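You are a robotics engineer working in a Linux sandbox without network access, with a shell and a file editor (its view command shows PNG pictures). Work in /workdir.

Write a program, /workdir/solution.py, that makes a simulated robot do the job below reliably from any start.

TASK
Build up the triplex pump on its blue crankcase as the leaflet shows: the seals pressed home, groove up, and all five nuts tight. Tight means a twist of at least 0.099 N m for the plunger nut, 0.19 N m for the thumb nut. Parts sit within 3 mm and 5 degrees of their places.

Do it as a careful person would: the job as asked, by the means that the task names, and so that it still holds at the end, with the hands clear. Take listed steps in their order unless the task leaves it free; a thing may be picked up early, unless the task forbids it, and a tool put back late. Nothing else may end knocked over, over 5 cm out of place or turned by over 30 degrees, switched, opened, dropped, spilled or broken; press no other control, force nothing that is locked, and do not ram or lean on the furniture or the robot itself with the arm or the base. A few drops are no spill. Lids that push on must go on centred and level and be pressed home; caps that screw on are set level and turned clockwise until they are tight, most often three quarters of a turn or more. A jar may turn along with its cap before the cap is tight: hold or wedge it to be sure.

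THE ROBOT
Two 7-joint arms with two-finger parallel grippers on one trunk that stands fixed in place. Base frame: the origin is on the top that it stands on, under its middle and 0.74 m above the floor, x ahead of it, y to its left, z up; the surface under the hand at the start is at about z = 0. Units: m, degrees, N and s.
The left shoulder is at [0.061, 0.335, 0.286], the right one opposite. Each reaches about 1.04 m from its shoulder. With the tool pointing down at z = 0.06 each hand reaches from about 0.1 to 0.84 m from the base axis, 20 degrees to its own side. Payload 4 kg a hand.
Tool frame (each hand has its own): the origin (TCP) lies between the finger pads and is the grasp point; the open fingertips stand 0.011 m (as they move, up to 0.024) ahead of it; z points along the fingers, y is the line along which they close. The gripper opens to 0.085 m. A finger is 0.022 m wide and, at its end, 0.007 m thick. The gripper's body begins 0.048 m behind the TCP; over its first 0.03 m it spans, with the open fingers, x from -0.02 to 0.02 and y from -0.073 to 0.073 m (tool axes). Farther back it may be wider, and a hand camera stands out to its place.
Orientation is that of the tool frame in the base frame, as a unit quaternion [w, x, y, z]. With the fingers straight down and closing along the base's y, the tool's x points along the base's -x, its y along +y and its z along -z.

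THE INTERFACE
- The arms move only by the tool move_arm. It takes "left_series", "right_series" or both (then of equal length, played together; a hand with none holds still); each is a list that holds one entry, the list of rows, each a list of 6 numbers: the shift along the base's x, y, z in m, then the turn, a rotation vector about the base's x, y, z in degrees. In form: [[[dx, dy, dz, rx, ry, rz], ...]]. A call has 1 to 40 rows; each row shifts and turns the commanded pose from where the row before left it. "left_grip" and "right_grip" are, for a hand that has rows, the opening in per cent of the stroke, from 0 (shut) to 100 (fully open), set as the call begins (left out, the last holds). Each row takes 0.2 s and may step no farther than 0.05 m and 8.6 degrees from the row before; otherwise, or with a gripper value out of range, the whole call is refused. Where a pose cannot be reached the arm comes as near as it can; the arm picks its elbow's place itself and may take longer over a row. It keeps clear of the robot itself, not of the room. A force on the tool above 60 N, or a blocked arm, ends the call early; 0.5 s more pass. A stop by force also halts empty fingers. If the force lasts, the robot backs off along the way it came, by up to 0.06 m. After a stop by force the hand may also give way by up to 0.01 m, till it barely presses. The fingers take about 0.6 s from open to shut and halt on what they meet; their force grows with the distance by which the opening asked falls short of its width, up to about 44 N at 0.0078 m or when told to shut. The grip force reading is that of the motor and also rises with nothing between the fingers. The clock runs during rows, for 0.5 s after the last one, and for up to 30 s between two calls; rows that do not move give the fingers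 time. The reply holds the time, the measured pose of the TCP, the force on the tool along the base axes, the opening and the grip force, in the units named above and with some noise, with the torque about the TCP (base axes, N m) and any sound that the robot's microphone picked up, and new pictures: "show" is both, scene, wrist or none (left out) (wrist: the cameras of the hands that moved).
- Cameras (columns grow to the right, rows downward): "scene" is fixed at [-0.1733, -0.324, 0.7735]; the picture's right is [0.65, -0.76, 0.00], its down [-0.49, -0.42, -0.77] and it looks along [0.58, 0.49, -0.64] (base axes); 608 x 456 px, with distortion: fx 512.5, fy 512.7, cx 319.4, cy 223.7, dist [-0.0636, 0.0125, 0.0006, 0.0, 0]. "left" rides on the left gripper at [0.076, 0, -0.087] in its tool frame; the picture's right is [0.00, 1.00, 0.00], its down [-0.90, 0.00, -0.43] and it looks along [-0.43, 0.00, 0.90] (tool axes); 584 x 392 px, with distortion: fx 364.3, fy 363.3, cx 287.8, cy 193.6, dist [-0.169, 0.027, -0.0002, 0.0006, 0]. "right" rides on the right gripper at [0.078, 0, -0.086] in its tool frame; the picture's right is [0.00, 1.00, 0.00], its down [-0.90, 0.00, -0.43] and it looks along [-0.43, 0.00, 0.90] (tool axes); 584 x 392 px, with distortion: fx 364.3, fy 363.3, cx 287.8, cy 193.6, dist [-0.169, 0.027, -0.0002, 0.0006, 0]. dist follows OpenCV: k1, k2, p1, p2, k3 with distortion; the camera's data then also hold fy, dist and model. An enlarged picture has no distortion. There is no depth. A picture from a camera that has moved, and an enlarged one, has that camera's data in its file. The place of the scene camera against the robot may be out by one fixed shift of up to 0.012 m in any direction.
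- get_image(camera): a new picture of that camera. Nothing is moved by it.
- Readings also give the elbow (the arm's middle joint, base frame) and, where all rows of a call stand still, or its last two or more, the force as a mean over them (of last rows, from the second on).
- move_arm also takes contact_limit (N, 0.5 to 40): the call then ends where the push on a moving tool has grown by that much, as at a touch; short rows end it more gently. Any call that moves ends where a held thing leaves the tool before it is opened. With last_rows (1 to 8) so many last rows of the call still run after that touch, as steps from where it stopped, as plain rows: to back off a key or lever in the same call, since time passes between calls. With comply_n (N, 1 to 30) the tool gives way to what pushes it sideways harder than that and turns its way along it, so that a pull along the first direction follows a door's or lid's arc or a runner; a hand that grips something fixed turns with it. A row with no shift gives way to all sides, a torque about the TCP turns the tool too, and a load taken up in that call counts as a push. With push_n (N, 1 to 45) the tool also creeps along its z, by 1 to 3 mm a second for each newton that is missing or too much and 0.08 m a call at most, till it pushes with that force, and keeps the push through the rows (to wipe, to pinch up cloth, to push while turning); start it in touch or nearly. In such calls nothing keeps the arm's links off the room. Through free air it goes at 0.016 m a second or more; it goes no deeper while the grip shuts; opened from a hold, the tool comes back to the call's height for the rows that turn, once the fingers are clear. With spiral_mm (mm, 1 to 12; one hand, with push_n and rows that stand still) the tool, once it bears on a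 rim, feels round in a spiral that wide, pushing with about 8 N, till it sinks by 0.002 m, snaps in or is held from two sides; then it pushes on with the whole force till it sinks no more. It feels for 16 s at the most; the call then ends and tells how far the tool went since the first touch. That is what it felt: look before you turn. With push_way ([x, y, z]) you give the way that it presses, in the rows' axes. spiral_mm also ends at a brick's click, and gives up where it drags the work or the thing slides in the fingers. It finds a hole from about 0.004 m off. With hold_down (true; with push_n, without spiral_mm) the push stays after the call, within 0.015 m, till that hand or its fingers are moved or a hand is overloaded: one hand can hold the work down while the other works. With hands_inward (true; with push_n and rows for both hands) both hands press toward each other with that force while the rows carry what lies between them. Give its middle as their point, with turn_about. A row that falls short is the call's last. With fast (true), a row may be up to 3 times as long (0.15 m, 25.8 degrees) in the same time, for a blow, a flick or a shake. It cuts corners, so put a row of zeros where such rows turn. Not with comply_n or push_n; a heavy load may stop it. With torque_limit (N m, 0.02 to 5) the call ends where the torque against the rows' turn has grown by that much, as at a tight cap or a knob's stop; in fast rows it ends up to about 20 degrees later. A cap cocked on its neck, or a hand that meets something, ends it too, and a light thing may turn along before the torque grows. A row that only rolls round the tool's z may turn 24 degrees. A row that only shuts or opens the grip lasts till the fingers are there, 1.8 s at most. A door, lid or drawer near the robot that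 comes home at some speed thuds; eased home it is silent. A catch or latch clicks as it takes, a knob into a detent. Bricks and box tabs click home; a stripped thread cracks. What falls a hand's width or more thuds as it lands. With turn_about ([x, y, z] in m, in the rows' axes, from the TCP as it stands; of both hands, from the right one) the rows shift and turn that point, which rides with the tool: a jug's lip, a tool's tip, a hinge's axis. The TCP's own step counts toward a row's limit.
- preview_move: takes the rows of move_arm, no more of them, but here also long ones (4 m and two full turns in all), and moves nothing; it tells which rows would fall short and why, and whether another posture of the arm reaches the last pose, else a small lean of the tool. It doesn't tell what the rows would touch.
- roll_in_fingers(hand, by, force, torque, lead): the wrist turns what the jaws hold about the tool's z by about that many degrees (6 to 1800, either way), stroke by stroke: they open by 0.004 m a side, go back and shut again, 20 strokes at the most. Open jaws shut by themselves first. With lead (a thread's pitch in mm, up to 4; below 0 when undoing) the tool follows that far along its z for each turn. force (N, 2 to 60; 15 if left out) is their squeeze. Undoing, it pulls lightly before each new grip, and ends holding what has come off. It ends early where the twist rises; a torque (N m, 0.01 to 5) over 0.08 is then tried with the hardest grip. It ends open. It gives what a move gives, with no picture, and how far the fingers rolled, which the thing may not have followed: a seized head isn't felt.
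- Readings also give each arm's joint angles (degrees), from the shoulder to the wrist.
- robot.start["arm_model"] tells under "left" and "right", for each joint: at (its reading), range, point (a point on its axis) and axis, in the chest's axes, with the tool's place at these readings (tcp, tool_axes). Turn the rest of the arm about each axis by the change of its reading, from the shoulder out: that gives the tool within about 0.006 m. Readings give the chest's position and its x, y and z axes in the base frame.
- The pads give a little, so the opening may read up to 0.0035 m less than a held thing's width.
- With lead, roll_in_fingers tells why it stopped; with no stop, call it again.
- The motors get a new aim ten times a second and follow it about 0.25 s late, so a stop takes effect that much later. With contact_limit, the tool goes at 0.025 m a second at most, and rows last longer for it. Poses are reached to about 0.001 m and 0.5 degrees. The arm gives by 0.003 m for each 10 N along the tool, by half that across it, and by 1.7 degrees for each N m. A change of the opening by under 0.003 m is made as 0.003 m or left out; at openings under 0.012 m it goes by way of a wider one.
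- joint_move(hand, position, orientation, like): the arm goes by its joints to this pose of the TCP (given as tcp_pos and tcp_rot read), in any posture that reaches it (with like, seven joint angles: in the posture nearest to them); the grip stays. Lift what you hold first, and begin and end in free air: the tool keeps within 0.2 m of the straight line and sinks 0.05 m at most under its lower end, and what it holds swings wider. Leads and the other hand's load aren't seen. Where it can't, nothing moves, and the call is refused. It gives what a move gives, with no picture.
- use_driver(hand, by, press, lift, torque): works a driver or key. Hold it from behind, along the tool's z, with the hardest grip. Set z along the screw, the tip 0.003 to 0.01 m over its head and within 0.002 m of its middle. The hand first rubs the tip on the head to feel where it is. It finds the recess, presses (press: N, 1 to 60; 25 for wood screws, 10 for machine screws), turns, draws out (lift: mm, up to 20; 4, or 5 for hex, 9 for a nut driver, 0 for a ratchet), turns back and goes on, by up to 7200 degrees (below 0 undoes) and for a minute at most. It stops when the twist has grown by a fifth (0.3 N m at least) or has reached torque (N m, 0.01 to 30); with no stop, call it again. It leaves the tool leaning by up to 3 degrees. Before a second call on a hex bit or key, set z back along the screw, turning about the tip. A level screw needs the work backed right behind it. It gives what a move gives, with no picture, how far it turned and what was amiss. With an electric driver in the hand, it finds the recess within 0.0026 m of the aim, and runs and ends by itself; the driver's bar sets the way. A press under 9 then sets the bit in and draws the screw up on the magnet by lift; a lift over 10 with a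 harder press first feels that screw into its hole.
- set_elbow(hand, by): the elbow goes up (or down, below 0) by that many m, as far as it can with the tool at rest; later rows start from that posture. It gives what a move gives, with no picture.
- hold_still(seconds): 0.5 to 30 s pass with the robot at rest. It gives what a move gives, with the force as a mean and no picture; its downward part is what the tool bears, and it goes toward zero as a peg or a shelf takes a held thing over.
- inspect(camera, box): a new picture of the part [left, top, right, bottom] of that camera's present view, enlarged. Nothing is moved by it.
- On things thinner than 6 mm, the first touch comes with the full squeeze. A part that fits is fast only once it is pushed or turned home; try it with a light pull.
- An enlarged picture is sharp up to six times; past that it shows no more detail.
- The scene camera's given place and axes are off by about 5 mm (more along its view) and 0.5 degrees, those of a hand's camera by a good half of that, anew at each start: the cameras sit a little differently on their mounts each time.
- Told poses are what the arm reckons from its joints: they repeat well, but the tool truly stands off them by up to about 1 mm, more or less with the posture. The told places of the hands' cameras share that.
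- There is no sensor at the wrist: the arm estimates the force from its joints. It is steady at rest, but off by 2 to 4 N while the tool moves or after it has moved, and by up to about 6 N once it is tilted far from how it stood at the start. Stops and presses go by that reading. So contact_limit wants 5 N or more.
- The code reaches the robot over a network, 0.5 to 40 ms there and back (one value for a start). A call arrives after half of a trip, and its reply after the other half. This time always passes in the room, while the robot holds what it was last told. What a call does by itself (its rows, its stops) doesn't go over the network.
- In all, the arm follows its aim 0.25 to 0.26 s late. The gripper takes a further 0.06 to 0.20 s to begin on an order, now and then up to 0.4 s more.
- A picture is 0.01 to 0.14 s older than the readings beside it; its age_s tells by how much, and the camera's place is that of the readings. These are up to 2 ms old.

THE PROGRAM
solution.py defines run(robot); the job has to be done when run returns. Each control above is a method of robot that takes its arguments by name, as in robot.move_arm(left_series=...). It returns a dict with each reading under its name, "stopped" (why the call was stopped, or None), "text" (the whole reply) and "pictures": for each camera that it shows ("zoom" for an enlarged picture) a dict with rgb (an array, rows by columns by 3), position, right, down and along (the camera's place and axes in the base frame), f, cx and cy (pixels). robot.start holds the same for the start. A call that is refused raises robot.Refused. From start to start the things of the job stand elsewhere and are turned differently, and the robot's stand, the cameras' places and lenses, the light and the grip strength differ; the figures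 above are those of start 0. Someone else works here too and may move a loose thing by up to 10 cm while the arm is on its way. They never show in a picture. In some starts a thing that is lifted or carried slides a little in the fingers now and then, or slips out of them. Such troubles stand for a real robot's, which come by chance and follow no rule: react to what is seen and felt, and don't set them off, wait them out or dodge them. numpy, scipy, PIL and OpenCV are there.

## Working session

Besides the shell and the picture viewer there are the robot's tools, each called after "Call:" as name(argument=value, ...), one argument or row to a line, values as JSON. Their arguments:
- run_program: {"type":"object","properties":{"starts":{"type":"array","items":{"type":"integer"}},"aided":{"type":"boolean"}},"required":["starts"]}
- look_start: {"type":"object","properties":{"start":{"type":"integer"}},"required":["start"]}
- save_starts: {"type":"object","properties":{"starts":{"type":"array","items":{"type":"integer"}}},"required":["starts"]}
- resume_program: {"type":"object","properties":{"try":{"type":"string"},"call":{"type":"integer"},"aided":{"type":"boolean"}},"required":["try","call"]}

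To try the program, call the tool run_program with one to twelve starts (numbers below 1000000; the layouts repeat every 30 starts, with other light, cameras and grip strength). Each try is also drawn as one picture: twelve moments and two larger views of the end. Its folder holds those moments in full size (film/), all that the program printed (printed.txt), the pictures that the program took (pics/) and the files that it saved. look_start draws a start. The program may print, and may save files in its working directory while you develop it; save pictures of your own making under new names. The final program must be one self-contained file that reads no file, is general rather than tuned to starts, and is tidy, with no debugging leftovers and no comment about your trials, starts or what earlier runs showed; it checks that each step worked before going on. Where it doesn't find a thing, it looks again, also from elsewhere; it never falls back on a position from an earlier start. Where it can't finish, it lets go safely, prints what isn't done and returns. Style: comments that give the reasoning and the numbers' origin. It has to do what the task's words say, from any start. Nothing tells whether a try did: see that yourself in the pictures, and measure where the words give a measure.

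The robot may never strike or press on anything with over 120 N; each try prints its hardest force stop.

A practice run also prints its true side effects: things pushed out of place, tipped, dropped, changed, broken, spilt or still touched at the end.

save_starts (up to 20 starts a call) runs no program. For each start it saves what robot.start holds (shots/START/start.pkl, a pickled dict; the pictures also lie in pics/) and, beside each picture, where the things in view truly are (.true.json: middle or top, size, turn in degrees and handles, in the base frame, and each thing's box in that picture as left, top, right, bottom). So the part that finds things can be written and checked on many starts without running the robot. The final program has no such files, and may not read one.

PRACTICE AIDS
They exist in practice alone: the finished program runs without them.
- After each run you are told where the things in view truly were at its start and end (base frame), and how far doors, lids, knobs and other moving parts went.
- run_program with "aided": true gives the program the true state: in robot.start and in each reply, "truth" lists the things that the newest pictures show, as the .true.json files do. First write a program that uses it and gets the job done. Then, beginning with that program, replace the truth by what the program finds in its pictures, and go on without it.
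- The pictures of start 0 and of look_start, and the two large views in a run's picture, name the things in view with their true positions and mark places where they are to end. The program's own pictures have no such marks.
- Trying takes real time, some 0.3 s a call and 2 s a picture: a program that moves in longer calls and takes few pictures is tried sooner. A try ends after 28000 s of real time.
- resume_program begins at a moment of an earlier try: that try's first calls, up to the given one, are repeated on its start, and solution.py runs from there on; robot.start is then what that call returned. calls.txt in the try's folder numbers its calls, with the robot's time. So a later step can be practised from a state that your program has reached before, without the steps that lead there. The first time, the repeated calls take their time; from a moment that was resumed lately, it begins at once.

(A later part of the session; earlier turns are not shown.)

View /workdir/view/a.png

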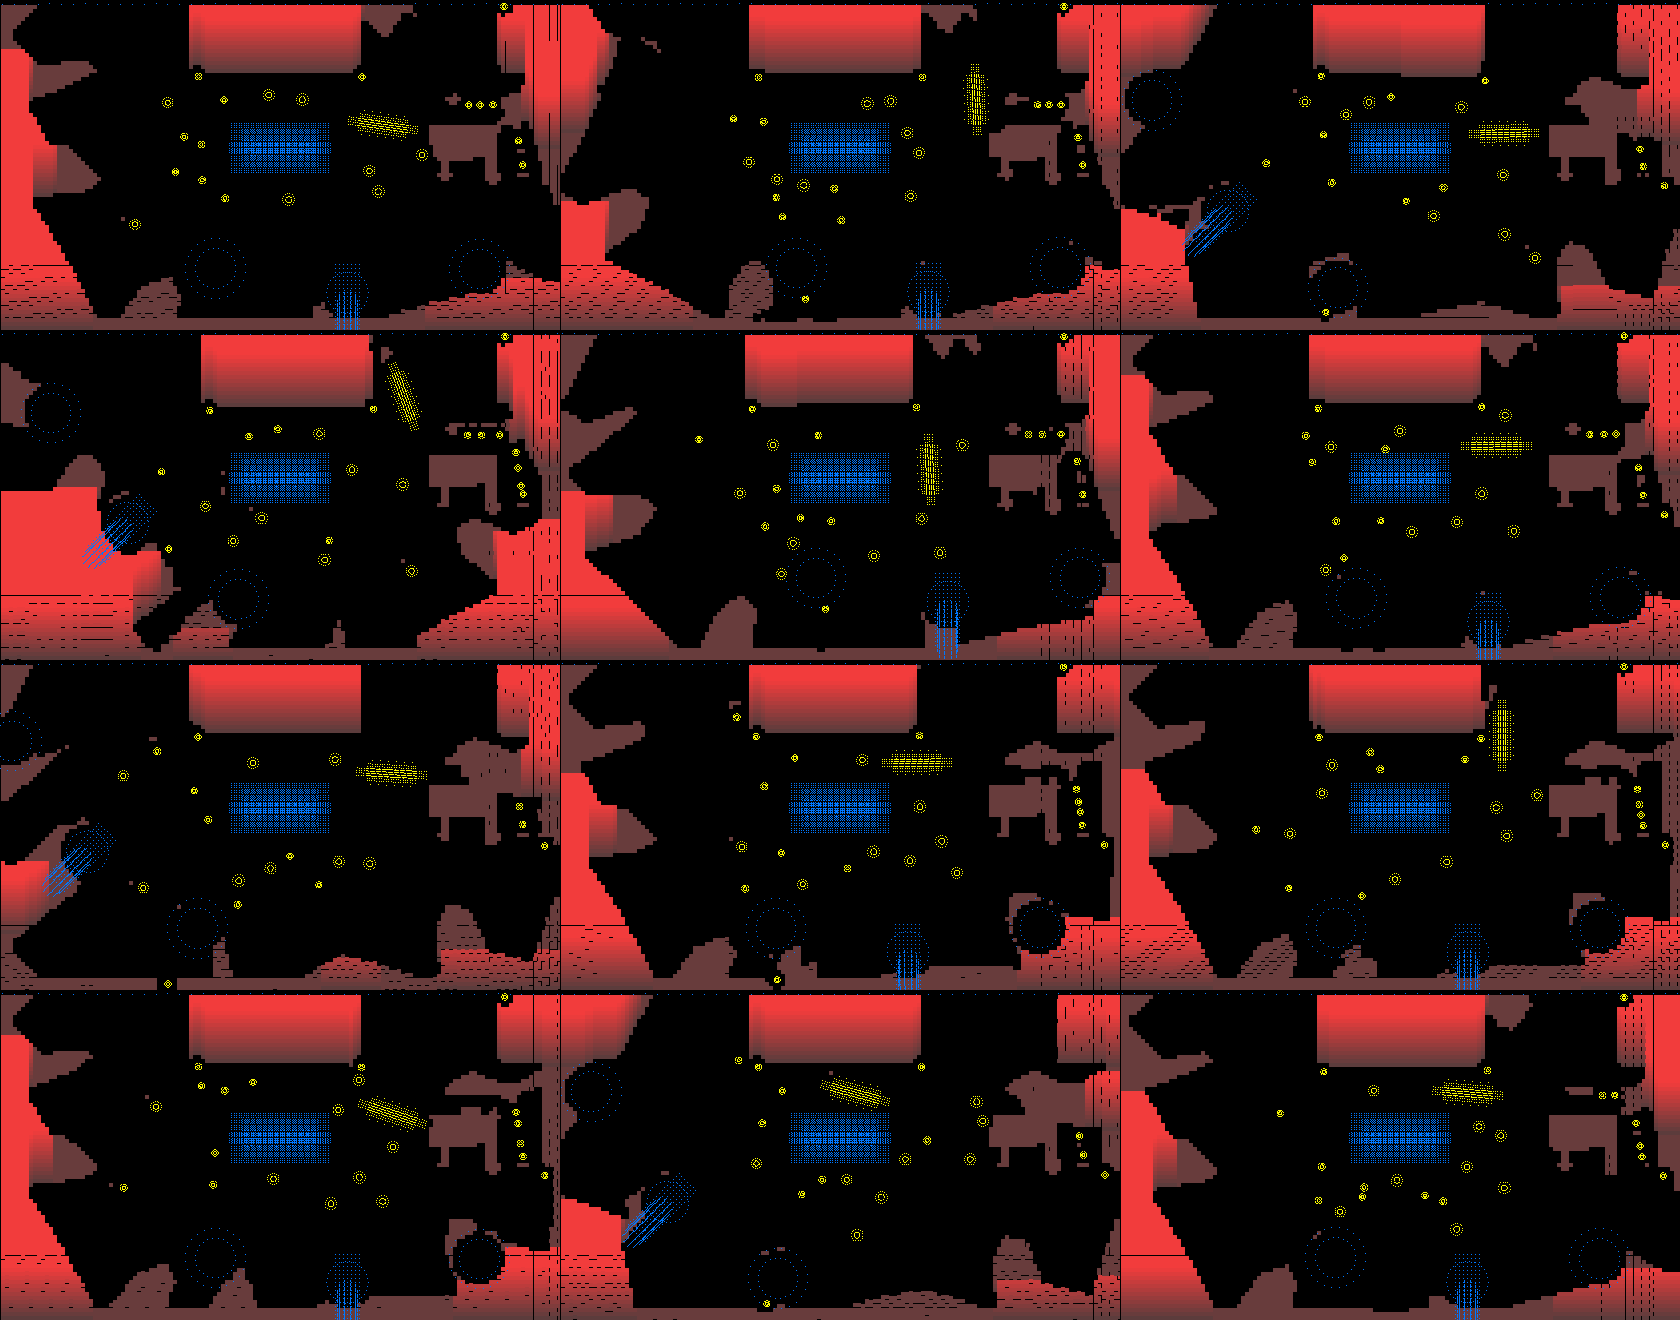

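```bash
cd /workdir && ls -la . src dev runs | head -100 && cat build.sh && wc -l src/*.py dev/*.py
```

```text
.:
total 136
drwxr-xr-x  9 agent agent  4096 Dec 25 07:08 .
drwxr-xr-x 22 root  root   4096 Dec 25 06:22 ..
-rwxr-xr-x  1 agent agent   144 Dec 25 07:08 build.sh
drwxr-xr-x  2 agent agent  4096 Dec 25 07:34 dev
drwxr-xr-x  2 agent agent  4096 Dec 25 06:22 pics
drwxr-xr-x 24 agent agent  4096 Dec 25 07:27 runs
drwxr-xr-x 32 agent agent  4096 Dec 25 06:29 shots
-rw-r--r--  1 agent agent 44439 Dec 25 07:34 sol.py
-rw-r--r--  1 agent agent 46325 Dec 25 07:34 solution.py
drwxr-xr-x  2 agent agent  4096 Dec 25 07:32 src
drwxr-xr-x  3 agent agent  4096 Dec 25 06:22 start0
drwxr-xr-x  2 agent agent  4096 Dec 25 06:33 view

dev:
total 84
drwxr-xr-x 2 agent agent 4096 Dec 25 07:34 .
drwxr-xr-x 9 agent agent 4096 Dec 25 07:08 ..
-rw-r--r-- 1 agent agent 5413 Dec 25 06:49 base.py
-rw-r--r-- 1 agent agent 1774 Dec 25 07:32 data.py
-rw-r--r-- 1 agent agent 4343 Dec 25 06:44 geo.py
-rw-r--r-- 1 agent agent 1886 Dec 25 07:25 harness.py
-rw-r--r-- 1 agent agent  857 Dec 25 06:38 kin_test.py
-rw-r--r-- 1 agent agent  828 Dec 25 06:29 mont.py
-rw-r--r-- 1 agent agent 1017 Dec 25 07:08 t1.py
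-rw-r--r-- 1 agent agent  485 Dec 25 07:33 t10.py
-rw-r--r-- 1 agent agent 1166 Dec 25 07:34 t11.py
-rw-r--r-- 1 agent agent  971 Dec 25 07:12 t2.py
-rw-r--r-- 1 agent agent  822 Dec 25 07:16 t3.py
-rw-r--r-- 1 agent agent 1049 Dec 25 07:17 t4.py
-rw-r--r-- 1 agent agent  461 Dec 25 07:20 t5.py
-rw-r--r-- 1 agent agent  247 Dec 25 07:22 t6.py
-rw-r--r-- 1 agent agent  619 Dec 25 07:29 t7.py
-rw-r--r-- 1 agent agent 1368 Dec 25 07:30 t8.py
-rw-r--r-- 1 agent agent 1161 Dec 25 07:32 t9.py

runs:
total 96
drwxr-xr-x 24 agent agent 4096 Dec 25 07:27 .
drwxr-xr-x  9 agent agent 4096 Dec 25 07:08 ..
drwxr-xr-x  4 agent agent 4096 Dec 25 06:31 003_start0
drwxr-xr-x  4 agent agent 4096 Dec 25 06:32 004_start0
drwxr-xr-x  4 agent agent 4096 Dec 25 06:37 005_start0
drwxr-xr-x  4 agent agent 4096 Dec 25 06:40 006_start0
drwxr-xr-x  4 agent agent 4096 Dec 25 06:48 007_start0
drwxr-xr-x  4 agent agent 4096 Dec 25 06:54 008_start0
drwxr-xr-x  4 agent agent 4096 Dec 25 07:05 009_start0
drwxr-xr-x  4 agent agent 4096 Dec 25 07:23 010_start1
drwxr-xr-x  4 agent agent 4096 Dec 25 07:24 010_start16
drwxr-xr-x  4 agent agent 4096 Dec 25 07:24 010_start4
drwxr-xr-x  4 agent agent 4096 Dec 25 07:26 011_start0
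drwxr-xr-x  4 agent agent 4096 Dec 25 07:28 011_start10
drwxr-xr-x  4 agent agent 4096 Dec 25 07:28 011_start12
drwxr-xr-x  4 agent agent 4096 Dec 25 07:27 011_start16
drwxr-xr-x  4 agent agent 4096 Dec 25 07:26 011_start2
drwxr-xr-x  4 agent agent 4096 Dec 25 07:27 011_start3
drwxr-xr-x  4 agent agent 4096 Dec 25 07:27 011_start4
drwxr-xr-x  4 agent agent 4096 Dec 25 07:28 011_start5
drwxr-xr-x  4 agent agent 4096 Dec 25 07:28 011_start6
drwxr-xr-x  4 agent agent 4096 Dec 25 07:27 011_start7
drwxr-xr-x  4 agent agent 4096 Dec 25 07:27 011_start8
drwxr-xr-x  4 agent agent 4096 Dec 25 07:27 011_start9

src:
total 64
drwxr-xr-x 2 agent agent 4096 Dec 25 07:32 .
drwxr-xr-x 9 agent agent 4096 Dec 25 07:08 ..
-rw-r--r-- 1 agent agent 6023 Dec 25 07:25 10_base.py
-rw-r--r-- 1 agent agent 3796 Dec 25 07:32 20_view.py
-rw-r--r-- 1 agent agent 5348 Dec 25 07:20 25_edges.py
-rw-r--r-- 1 agent agent 3371 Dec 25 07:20 30_case.py
-rw-r--r-- 1 agent agent 6864 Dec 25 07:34 40_parts.py
-rw-r--r-- 1 agent agent 8511 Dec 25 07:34 50_space.py
-rw-r--r-- 1 agent agent 6430 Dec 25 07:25 60_arm.py
-rw-r--r-- 1 agent agent 4096 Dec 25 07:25 70_job.py
#!/bin/bash
cd /workdir; cat src/[0-9]*.py > sol.py; cat sol.py $1 > solution.py; python3 -c "import ast;ast.parse(open('solution.py').read())"
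  146 src/10_base.py
   74 src/20_view.py
   97 src/25_edges.py
   60 src/30_case.py
  126 src/40_parts.py
  152 src/50_space.py
  127 src/60_arm.py
   94 src/70_job.py
  101 dev/base.py
   29 dev/data.py
   74 dev/geo.py
   36 dev/harness.py
   17 dev/kin_test.py
   16 dev/mont.py
   18 dev/t1.py
   11 dev/t10.py
   23 dev/t11.py
   17 dev/t2.py
   16 dev/t3.py
   22 dev/t4.py
    9 dev/t5.py
    6 dev/t6.py
   14 dev/t7.py
   21 dev/t8.py
   19 dev/t9.py
 1325 total
```

```bash
cd /workdir && cat src/10_base.py src/20_view.py src/25_edges.py
```

```text
"""Builds up the triplex pump in the leaflet's order: plungers, plunger nuts, brass rings,
seals, manifold, thumb nuts.

Everything is found with the hand cameras. They are first calibrated on the bolted-down
crankcase; each part is then located just before it is gripped, measured again in the fingers,
led home by touch, and checked on its seat. Lengths are in metres, angles in degrees.
"""
from collections import namedtuple

import cv2
import numpy as np
from scipy.spatial.transform import Rotation

# ---------------------------------------------------------------------------------------------
# The pump. Sizes were measured on the parts with calibrated pictures and by touch.
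# Crankcase frame: origin on the bench under the middle rod, x along the row of rods, z up.

DECK_Z = 0.048                    # the grey deck that plungers and rings stand on
DECK_HALF = (0.0895, 0.0256)
PLATE_Z = 0.006                   # the dark plate that is bolted to the bench
PLATE_HALF = (0.121, 0.0627)
ROD_XS, ROD_TOP = (-0.04, 0.0, 0.04), 0.098
STUD_XS, STUD_TOP = (-0.078, 0.078), 0.1225
ROD_RADIUS = 0.0039               # rods and studs are both M8
ROD_END_RADIUS = 0.0029           # the flat inside the chamfer of their ends
BOSS_RADIUS, BOSS_Z = 0.010, 0.058
PITCH = 0.00125

# ---------------------------------------------------------------------------------------------
# The robot. Link lengths are those of its arm model.

UPPER_ARM, FOREARM, WRIST_TO_TCP = 0.4208, 0.3143, 0.3095
SHOULDERS = {"left": np.array([0.06, 0.33, 0.2858]), "right": np.array([0.06, -0.33, 0.2858])}
STROKE = 0.085
CAMERA_IN_TOOL = np.array([0.077, 0.0, -0.0865])
CAMERA_SLANT = 25.7               # between the camera's axis and the tool's z


class Trouble(Exception):
    """A step did not work out; the message says which and how."""


# ---------------------------------------------------------------------------------------------
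# Geometry

def about(axis, degrees):
    """Matrix of a turn about the x, y or z axis."""
    c, s = np.cos(np.radians(degrees)), np.sin(np.radians(degrees))
    i, j = {"x": (1, 2), "y": (2, 0), "z": (0, 1)}[axis]
    matrix = np.eye(3)
    matrix[i, i], matrix[i, j], matrix[j, i], matrix[j, j] = c, -s, s, c
    return matrix


def wrap(degrees, period=360.0):
    return (degrees + period / 2) % period - period / 2


def bearing(vector):
    return float(np.degrees(np.arctan2(vector[1], vector[0])))


def unit(vectors):
    return vectors / np.maximum(np.linalg.norm(vectors, axis=-1, keepdims=True), 1e-12)


def up(height):
    return np.array([0.0, 0.0, height])


def turn_between(start, end):
    """Rotation vector (degrees, base axes) that leads from one orientation to another."""
    return Rotation.from_matrix(end @ start.T).as_rotvec(degrees=True)


class Pose:
    """A pose of the tool. With no lean it points straight down and its camera looks toward
    `yaw`; a positive lean swings the fingertips that way, about the line the jaws close along."""

    def __init__(self, position, yaw, lean=0.0):
        self.p, self.yaw, self.lean = np.array(position, float), float(yaw), float(lean)
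        self.R = about("z", yaw) @ about("y", -lean) @ np.diag([-1.0, 1.0, -1.0])

    def moved(self, shift):
        return Pose(self.p + shift, self.yaw, self.lean)

    def at_height(self, z):
        return self.moved(up(z - self.p[2]))

    def backed(self, distance):
        return self.moved(-distance * self.R[:, 2])

    @staticmethod
    def nearest_to(position, axes):
        """The pose that leaves out the little sideways tilt which measured axes have."""
        yaw = bearing(axes[:, 1]) - 90
        ahead = axes[:, 2] @ about("z", yaw)
        return Pose(position, yaw, bearing([-ahead[2], ahead[0]]))

    @staticmethod
    def viewing(point, yaw, lean, distance):
        """The pose whose camera has `point` in the middle of its picture."""
        pose = Pose(point, yaw, lean)
        sight = about("y", -CAMERA_SLANT)[:, 2]
        return pose.moved(-pose.R @ (CAMERA_IN_TOOL + distance * sight))


class Frame:
    """Where an upright thing stands: the middle of its foot, and its turn."""

    def __init__(self, position, yaw=0.0):
        self.p, self.yaw = np.array(position, float), float(yaw)
        self.R = about("z", yaw)

    def to_base(self, points):
        return np.asarray(points, float) @ self.R.T + self.p

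    def from_base(self, points):
        return (np.asarray(points, float) - self.p) @ self.R


def posture(side, pose):
    """Joint angles for a pose with the elbow straight up, or None if the arm is too short."""
    wrist = pose.p - WRIST_TO_TCP * pose.R[:, 2] - SHOULDERS[side]
    cosine = (wrist @ wrist - UPPER_ARM ** 2 - FOREARM ** 2) / (2 * UPPER_ARM * FOREARM)
    if abs(cosine) > 1:
        return None
    elbow = np.arccos(cosine)
    shoulder = (np.arctan2(np.hypot(wrist[0], wrist[1]), wrist[2])
                - np.arctan2(FOREARM * np.sin(elbow), UPPER_ARM + FOREARM * cosine))
    forearm = about("z", bearing(wrist)) @ about("y", np.degrees(shoulder + elbow))
    rest = forearm.T @ pose.R @ np.diag([-1.0, -1.0, 1.0])
    mirror = 1 if side == "left" else -1
    return np.array([-mirror * bearing(wrist), np.degrees(shoulder), 0.0, np.degrees(elbow),
                     mirror * bearing(rest[:, 2]), np.degrees(np.arccos(np.clip(rest[2, 2], -1, 1))),
                     mirror * bearing([-rest[2, 0], rest[2, 1]])])


def in_reach(side, pose, slack=0.0):
    """Whether all joints keep a margin to their ends. The margins are widest where the arm
    would be near stretched, lean over backward, or swing its elbow to spare the wrist; poses
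    that are only passed through may use up a share `slack` of them."""
    q = posture(side, pose)
    low = np.array([-160, -12, 0, 22, -110, 8, -140]) - slack * np.array([5, 15, 0, 6, 30, 8, 20])
    high = np.array([160, 110, 0, 142.5, 110, 110, 140]) + slack * np.array([5, 0, 0, 1, 30, 4, 20])
    return q is not None and bool(np.all((low <= q) & (q <= high)))

# ---------------------------------------------------------------------------------------------
# Pictures

FAINTEST_EDGE = 3.0               # contrast per pixel; the cameras' grain stays below it


class View:
    """A picture and its camera. `mount` corrects the camera's told place: a shift and a small
    rotation vector (radians), both in the camera's own axes."""

    def __init__(self, picture, mount=np.zeros(6)):
        self.rgb = picture["rgb"]
        self.size = np.array(self.rgb.shape[1::-1])
        self.focal = np.array([picture["f"], picture.get("fy", picture["f"])])
        self.centre = np.array([picture["cx"], picture["cy"]])
        self.dist = np.array(picture.get("dist", np.zeros(5)), float)
        self.told_eye = np.array(picture["position"], float)
        self.told_axes = np.column_stack([picture["right"], picture["down"], picture["along"]])
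        self.set_mount(mount)
        self.hidden = np.zeros(self.rgb.shape[:2], bool)
        # The square root evens out edge contrast between shadow and highlight.
        self.soft = cv2.GaussianBlur(np.sqrt(self.rgb.astype(np.float32) * 255), (0, 0), 0.8)

    def set_mount(self, mount):
        self.eye = self.told_eye + self.told_axes @ mount[:3]
        self.axes = self.told_axes @ Rotation.from_rotvec(mount[3:]).as_matrix()

    def project(self, points):
        local = (np.asarray(points, float) - self.eye) @ self.axes
        depth = np.maximum(local[..., 2], 1e-4)
        x, y = local[..., 0] / depth, local[..., 1] / depth
        k1, k2, p1, p2, _ = self.dist
        r2 = np.minimum(x * x + y * y, 2.0)       # the lens model folds back far outside the picture
        gain = 1 + k1 * r2 + k2 * r2 * r2
        bent = np.stack([x * gain + 2 * p1 * x * y + p2 * (r2 + 2 * x * x),
                         y * gain + p1 * (r2 + 2 * y * y) + 2 * p2 * x * y], axis=-1)
        return bent * self.focal + self.centre

    def on_plane(self, pixels, z):
        """The points at height z that these pixels look at."""
        flat = (np.asarray(pixels, float).reshape(-1, 1, 2) - self.centre) / self.focal
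        flat = cv2.undistortPoints(flat, np.eye(3), self.dist).reshape(-1, 2)
        rays = np.column_stack([flat, np.ones(len(flat))]) @ self.axes.T
        return self.eye + rays * ((z - self.eye[2]) / np.minimum(rays[:, 2:], -1e-3))

    def hide(self, points):
        """Marks the convex body with these corners as being in the way."""
        hull = cv2.convexHull(np.clip(self.project(points), -4000, 4000).astype(np.int32))
        self.hidden |= cv2.fillConvexPoly(np.zeros(self.hidden.shape, np.uint8), hull, 1) > 0

    def inside(self, pixels, margin=0):
        return np.all((pixels >= margin) & (pixels <= self.size - 1 - margin), axis=-1)

    def scale(self, point):
        """Pixels per metre at a point."""
        return self.focal[0] / max((np.asarray(point) - self.eye) @ self.axes[:, 2], 1e-3)

    def box_around(self, point, radius):
        """The picture-shaped box that holds a ball, or None if the ball is out of view."""
        pixel = self.project(point)
        if not self.inside(pixel):
            return None
        half = np.clip(radius * self.scale(point) / self.size[1], 1 / 12, 0.5) * self.size
        middle = np.clip(pixel, half, self.size - half)
        return [int(round(v)) for v in (*(middle - half), *(middle + half))]


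def sample(image, pixels):
    """Values of an image at pixels (any shape by 2); 0 outside."""
    flat = np.asarray(pixels, np.float32).reshape(-1, 2)
    padded = np.pad(flat, ((0, -len(flat) % 1024), (0, 0))).reshape(-1, 1024, 2)
    values = cv2.remap(image, padded[..., 0], padded[..., 1], cv2.INTER_LINEAR)
    return values.reshape(-1, *image.shape[2:])[:len(flat)].reshape(pixels.shape[:-1] + image.shape[2:])


# An outline is an array (n, 2, 3): points on a thing's edges, each with a second point a hair
# further along the same edge, so that moving and projecting it also gives the edge's direction.

def segment(start, end, count):
    start, end = np.array(start, float), np.array(end, float)
    points = start + ((np.arange(count) + 0.5) / count)[:, None] * (end - start)
    return np.stack([points, points + 1e-4 * unit(end - start)], axis=1)


def circle(x, z, radius, count, middle=0.0, span=360.0):
    """A level circle about (x, 0, z), or the arc of it that is centred on the bearing `middle`."""
    angles = np.radians(middle + span * ((np.arange(count) + 0.5) / count - 0.5))[:, None] + [0, 0.01]
    return np.stack([x + radius * np.cos(angles), radius * np.sin(angles), z + 0 * angles], axis=-1)


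def rectangle(half, z, count):
    corners = [(half[0] * i, half[1] * j, z) for i, j in ((1, 1), (-1, 1), (-1, -1), (1, -1))]
    return np.vstack([segment(corners[k - 1], corners[k], count if k % 2 else count // 2) for k in range(4)])


def flanks(eye, x, radius, low, high, count):
    """The two lines along which an upright cylinder at (x, 0) is seen to end."""
    toward = eye[:2] - [x, 0]
    spread = np.degrees(np.arccos(min(1.0, radius / np.linalg.norm(toward))))
    feet = circle(x, 0, radius, 2, bearing(toward), 4 * spread)[:, 0]
    return np.vstack([segment(foot + up(low), foot + up(high), count) for foot in feet])


def edge_profiles(view, outline, reach):
    """Pixels of an outline, their normals, and the contrast at each half pixel along those."""
    ends = view.project(outline)
    pixels, along = ends[:, 0], unit(ends[:, 1] - ends[:, 0])
    normals = along[:, ::-1] * [-1, 1]
    steps = np.arange(-reach - 1, reach + 1.01, 0.5)
    lines = pixels[:, None] + steps[:, None] * normals[:, None]
    colours = np.mean([sample(view.soft, lines + k * along[:, None]) for k in (-1.5, 0, 1.5)], axis=0)
    contrast = np.linalg.norm(colours[:, 2:] - colours[:, :-2], axis=-1)
    return pixels, normals, steps[1:-1], contrast * view.inside(pixels, reach + 3)[:, None]


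def nearest_edges(view, outline, reach):
    """For each point of an outline: the edge that best combines strength with nearness, its
    normal, and whether it stands out of the grain."""
    pixels, normals, steps, contrast = edge_profiles(view, outline, reach)
    inner = contrast[:, 1:-1]
    peaks = inner * (inner >= contrast[:, :-2]) * (inner > contrast[:, 2:])
    best = (peaks * np.exp(-(steps[1:-1] / reach) ** 2)).argmax(axis=1)
    rows = np.arange(len(best))
    before, at, after = (contrast[rows, best + k] for k in range(3))
    offsets = steps[best + 1] + 0.25 * (before - after) / np.minimum(before - 2 * at + after, -1e-6)
    found = peaks[rows, best] > FAINTEST_EDGE
    return pixels + (offsets * found)[:, None] * normals, normals, found


def best_shift(view, outline, shifts):
    """The one of many shifts that lays an outline on the most edges. Contrast counts only up
    to a cap, so that many faint edges outweigh a few glaring ones."""
    ends = view.project(outline)
    normals = unit(ends[:, 1] - ends[:, 0])[:, ::-1] * [-1, 1]
    pixels = view.project(outline[:, 0] + shifts[:, None])
    contrast = np.linalg.norm(sample(view.soft, pixels + normals) - sample(view.soft, pixels - normals), axis=-1)
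    scores = np.mean(np.tanh(contrast / (8 * FAINTEST_EDGE)) * view.inside(pixels, 2), axis=1)
    return shifts[scores.argmax()], float(scores.max())


def grid(reach, step, *directions):
    """All shifts of up to `reach` along each of the given directions."""
    ticks = np.arange(-round(reach / step), round(reach / step) + 1) * step
    counts = np.stack(np.meshgrid(*[ticks] * len(directions)), axis=-1).reshape(-1, len(directions))
    return counts @ np.array(directions, float)


def fit_edges(model, start, spread, reaches, expected=None):
    """Adjusts the unknowns x until the outlines lie on the pictures' edges. `model(x)` lists
    pairs of view and outline; `spread` is how far each unknown may be from `expected`; edges are
    sought within each of `reaches` (pixels) in turn. Returns x and the share of points that fit."""
    x, spread = np.array(start, float), np.array(spread, float)
    expected = x.copy() if expected is None else expected

    def pixels(values):
        return np.vstack([view.project(outline[:, 0]) for view, outline in model(values)])

    for reach in reaches:
        edges, normals, found = map(np.concatenate, zip(*(nearest_edges(*pair, reach) for pair in model(x))))
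        now = pixels(x)
        misses = np.sum((now - edges) * normals, axis=1)
        slopes = np.column_stack([np.sum((pixels(x + nudge) - now) * normals, axis=1) / 0.01
                                  for nudge in np.diag(0.01 * spread)])
        tolerance, step = max(0.3, reach / 4), np.zeros(len(x))
        for _ in range(8):                        # Cauchy weights let stray edges go
            weights = found / (9 * (tolerance ** 2 + (misses + slopes @ step) ** 2))
            step = -np.linalg.solve(slopes.T @ (slopes * weights[:, None]) + np.eye(len(x)),
                                    slopes.T @ (weights * misses) + (x - expected) / spread)
        x = x + step * spread
    return x, float(np.mean(found & (np.abs(misses + slopes @ step) < max(0.7, reach / 2))))
```

```bash
cd /workdir && cat src/30_case.py src/40_parts.py
```

```text
# ---------------------------------------------------------------------------------------------
# Finding the crankcase

def blueness(rgb):
    r, g, b = cv2.GaussianBlur(rgb.astype(np.float32), (0, 0), 0.8).transpose(2, 0, 1) + 4
    return np.clip(((b - np.maximum(r, g)) / b - 0.15) / 0.15, 0, 1)


def rough_crankcase(views):
    """Best guess at the crankcase, and its score from 0 to 1. From above it shows two blue bands
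    0.17 m long beside the deck; those in the leaflet's drawings are half as long. A slanting
    view shows one band only, which puts the guess off by up to 0.04 m."""
    step, best = 0.003, (0.0, None)
    xs, ys = np.arange(0.0, 0.9, step), np.arange(-0.8, 0.8, step)
    grid = np.stack(np.broadcast_arrays(xs[:, None], ys[None, :], 0.04), axis=-1)
    offsets = np.stack(np.meshgrid(*[np.arange(-45, 46) * step] * 2, indexing="ij"), axis=-1)
    for view in views:
        blue = sample(blueness(view.rgb), view.project(grid))
        for yaw in range(0, 180, 3):
            along, across = np.abs(offsets @ about("z", yaw)[:2, :2]).transpose(2, 0, 1)
            bands = (along < 0.088) & (across > 0.027) & (across < 0.041)
            bare = (along < 0.115) & (across < 0.07) & ((along > 0.092) | (across < 0.024))
            score = cv2.filter2D(blue, -1, ((bands - 0.7 * bare) / bands.sum()).astype(np.float32))
            i, j = np.unravel_index(score.argmax(), score.shape)
            if score[i, j] > best[0]:
                best = (float(score[i, j]), Frame([xs[i], ys[j], 0.0], yaw))
    return best[1], best[0]


def crankcase_outline(view, case, bare_rods=ROD_XS):
    eye = case.from_base(view.eye)
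    edges = [rectangle(DECK_HALF, DECK_Z, 40), rectangle(PLATE_HALF, PLATE_Z, 30)]
    posts = [(x, DECK_Z, ROD_TOP) for x in bare_rods] + [(x, BOSS_Z, STUD_TOP) for x in STUD_XS]
    for x, low, high in posts:                    # the flanks end under the thread
        edges += [flanks(eye, x, ROD_RADIUS, low + 0.002, high - 0.012, 10), circle(x, high, ROD_END_RADIUS, 12)]
    edges += [circle(x, BOSS_Z, BOSS_RADIUS, 20) for x in STUD_XS]
    return case.to_base(np.vstack(edges))


def calibrate(views, rough):
    """Finds the crankcase and the camera's mount together, from views taken all round it: a
    wrong mount would make it seem to circle as the hand turns. Returns both and the fit."""
    def lay(view, yaw):
        outline = crankcase_outline(view, Frame(rough.p, yaw))
        return best_shift(view, outline, grid(0.021, 0.0015, (1, 0, 0), (0, 1, 0)))

    def model(x):
        for view, shift in zip(views, x[10:].reshape(-1, 3)):
            view.set_mount(x[4:10])
            yield view, crankcase_outline(view, Frame(x[:3] + shift, x[3]))

    yaw = max(rough.yaw + np.arange(-4, 5), key=lambda turn: lay(views[0], turn)[1])
    expected = np.r_[rough.p, yaw, np.zeros(6 + 3 * len(views))]
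    start = np.r_[expected[:10], np.ravel([lay(view, yaw)[0] for view in views])]
    # The bench is at z = 0, the mount is off by some 3 mm and 0.3 degrees, and each view has an
    # error of its own since the arm's true place differs from the told one with its posture.
    spread = np.r_[0.02, 0.02, 0.0003, 3.0, [0.004] * 3, [0.005] * 3, [0.0003] * (3 * len(views))]
    x, share = fit_edges(model, start, spread, (7, 6, 5, 4, 3, 2, 1.5), expected)
    return Frame(x[:3], x[3]), x[4:10], share


# ---------------------------------------------------------------------------------------------
# Finding the parts

# `bore` is the radius of the opening in the top face, `face` that of the face itself.
Kind = namedtuple("Kind", "name colour radius height face bore")
PLUNGER = Kind("plunger", "pale", 0.009, 0.040, 0.009, 0.0053)
PLUNGER_NUT = Kind("plunger nut", "pale", 0.008, 0.013, 0.0062, 0.0)
RING = Kind("brass ring", "brass", 0.015, 0.010, 0.0145, 0.0105)
SEAL = Kind("seal", "orange", 0.014, 0.009, 0.014, 0.0090)
THUMB_NUT = Kind("thumb nut", "brass", 0.013, 0.014, 0.0123, 0.0045)
MANIFOLD = Kind("manifold", "brass", 0.021, 0.056, 0.019, 0.011)
ROUND_KINDS = (PLUNGER, PLUNGER_NUT, RING, SEAL, THUMB_NUT)
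EAR_RADIUS, EAR_BORE, EAR_TOP = 0.010, 0.0048, 0.0507     # the manifold's tubes for the studs

Part = namedtuple("Part", "kind frame score")
FAINTEST_PART = 0.35              # parts in plain view score 0.75 to 1, bits of other things up to 0.35


def ramp(values, low, high):
    return np.clip((values - low) / (high - low), 0, 1)


class Materials:
    """How far each pixel of a view is bench, pale (steel, ceramic), brass or orange. Ratios of
    colours do not change in shadow, and taking them against the bench's own removes the cast."""

    def __init__(self, view):
        rgb = cv2.GaussianBlur(view.rgb.astype(np.float32), (0, 0), 0.8)
        red, self.light, blue = np.log(rgb + 3).transpose(2, 0, 1)
        to_red, to_blue = self.light - red, self.light - blue
        green = (to_red > 0) & (to_blue > 0) & (to_red + to_blue > 0.22) & (np.abs(to_red - to_blue) < 0.25)
        green &= ~view.hidden & (rgb[..., 1] > 40)
        for ratio in (to_red, to_blue):
            ratio -= np.median(ratio[green]) if green.any() else 0.17
        # Polished brass that mirrors the lamp loses its colour and shows only as very bright.
        glare = ramp(rgb[..., 1] / np.percentile(rgb[..., 1], 99.9), 0.8, 0.9)
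        foreign = ramp(np.hypot(to_red, to_blue), 0.06, 0.14) * ~view.hidden
        yellow = ramp(to_blue, 0.12, 0.3)
        self.foreign, self.bench = foreign, (1 - foreign) * ~view.hidden
        self.orange = foreign * ramp(-to_red, 0.42, 0.58)
        self.brass = (foreign - self.orange) * np.maximum(yellow, glare)
        self.pale = (foreign - self.orange) * (1 - yellow)


def rim(view, foot, radius, height, count):
    """Points round the silhouette of an upright cylinder: they lie on its foot on the side
    toward the camera, and on its top on the other."""
    toward = bearing(view.eye - foot)
    near, far = circle(0, 0, radius, count // 2, toward, 180), circle(0, height, radius, count // 2, toward + 180, 180)
    sides = flanks(view.eye - foot, 0, radius, 0, height, 1 + int(height / 0.012))
    return np.vstack([near, far, sides]) + foot


def match_round(view, materials, kind, foot):
    """Score (0 to 1) and best place near `foot` for a part standing there. Its top must have its
    colour, an even light and, if it has one, a hole; all round it there must be bench."""
    shifts = grid(0.008, 0.0016, (1, 0, 0), (0, 1, 0))

    def at(image, points):
        return sample(image, view.project(points + shifts[:, None]))

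    inner, outer = (kind.bore + 0.0012, kind.face - 0.0012) if kind.bore else (0.002, kind.face - 0.001)
    top = foot + np.vstack([circle(0, kind.height, radius, 12)[:, 0] for radius in (inner, outer)])
    hole = foot + circle(0, kind.height, 0.6 * kind.bore, 8)[:, 0]
    around = rim(view, foot, kind.radius + 0.004, kind.height, 20)[:, 0]
    light = at(materials.light, top)
    score = at(getattr(materials, kind.colour), top).mean(axis=1) ** 2 * at(materials.bench, around).mean(axis=1) ** 2
    score *= np.exp(-light.std(axis=1))
    if kind is SEAL:
        score *= 1 - 0.6 * at(materials.orange, hole).mean(axis=1)
    elif kind.bore:
        score *= ramp(light.mean(axis=1) - at(materials.light, hole).max(axis=1), -0.15, 0.3)
    else:
        score *= ramp(light.mean(axis=1) - at(materials.light, around).mean(axis=1), -0.5, -0.15)
    return Part(kind, Frame(foot + shifts[score.argmax()]), float(score.max()))


def match_manifold(view, materials, foot):
    """As match_round, for a manifold whose middle plug is near `foot`: three brass plugs in a
    row, at each end a grey ear with a dark hole, and bench beyond those."""
    shifts, best = grid(0.006, 0.002, (1, 0, 0), (0, 1, 0)), Part(MANIFOLD, Frame(foot), 0.0)
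    plugs = np.array([circle(x, MANIFOLD.height, 0.007, 8)[:, 0] for x in ROD_XS])
    ears, holes, beyond = (np.array([circle(x, EAR_TOP, radius, 8, bearing([x, 0]), span)[:, 0] for x in STUD_XS])
                           for radius, span in ((0.0073, 360), (0.002, 360), (0.017, 240)))
    for yaw in range(0, 180, 2):
        def mean(image, points):
            return sample(image, view.project(Frame(foot, yaw).to_base(points) + shifts[:, None, None])).mean(axis=2)

        score = mean(materials.brass, plugs).min(axis=1)
        if score.max() > max(best.score, 0.3):
            score *= mean(materials.pale, ears).min(axis=1) * ramp(mean(materials.bench, beyond).mean(axis=1), 0.05, 0.4)
            score *= np.tanh((mean(materials.light, ears) - mean(materials.light, holes)).min(axis=1) / 0.6)
            if score.max() > best.score:
                best = Part(MANIFOLD, Frame(foot + shifts[score.argmax()], yaw), float(score.max()))
    return best


def spots(image, size):
    """Pixels at the middles of blobs about `size` pixels across."""
    blobs = cv2.GaussianBlur(image, (0, 0), size / 3) - cv2.GaussianBlur(image, (0, 0), size)
    rows, columns = np.nonzero((blobs >= cv2.dilate(blobs, np.ones((7, 7)))) & (blobs > 0.08))
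    return np.column_stack([columns, rows])


def find_parts(view, materials):
    """The parts that a view shows standing on the bench; of rival readings, the best."""
    scale = view.scale(view.on_plane(view.centre, 0.01)[0])

    def feet(kind, size):
        pixels = spots(getattr(materials, kind.colour), size * scale)
        tops = view.on_plane(pixels, kind.height) if len(pixels) else np.zeros((0, 3))
        return tops[np.linalg.norm(tops - view.eye, axis=1) < 0.65] * [1, 1, 0]

    found = [match_round(view, materials, kind, foot) for kind in ROUND_KINDS for foot in feet(kind, 2.2 * kind.radius)]
    plugs = feet(MANIFOLD, 0.024)
    found += [match_manifold(view, materials, plug) for plug in plugs
              if np.sum(np.abs(np.linalg.norm(plugs - plug, axis=1) - 0.04) < 0.01) >= 2]
    parts = []
    for part in sorted(found, key=lambda part: -part.score):
        top = view.project(part.frame.p + up(part.kind.height))
        if part.score > FAINTEST_PART and all(
                np.linalg.norm(view.project(other.frame.p + up(other.kind.height)) - top) > 0.016 * scale for other in parts):
            parts.append(part)
    return parts
```

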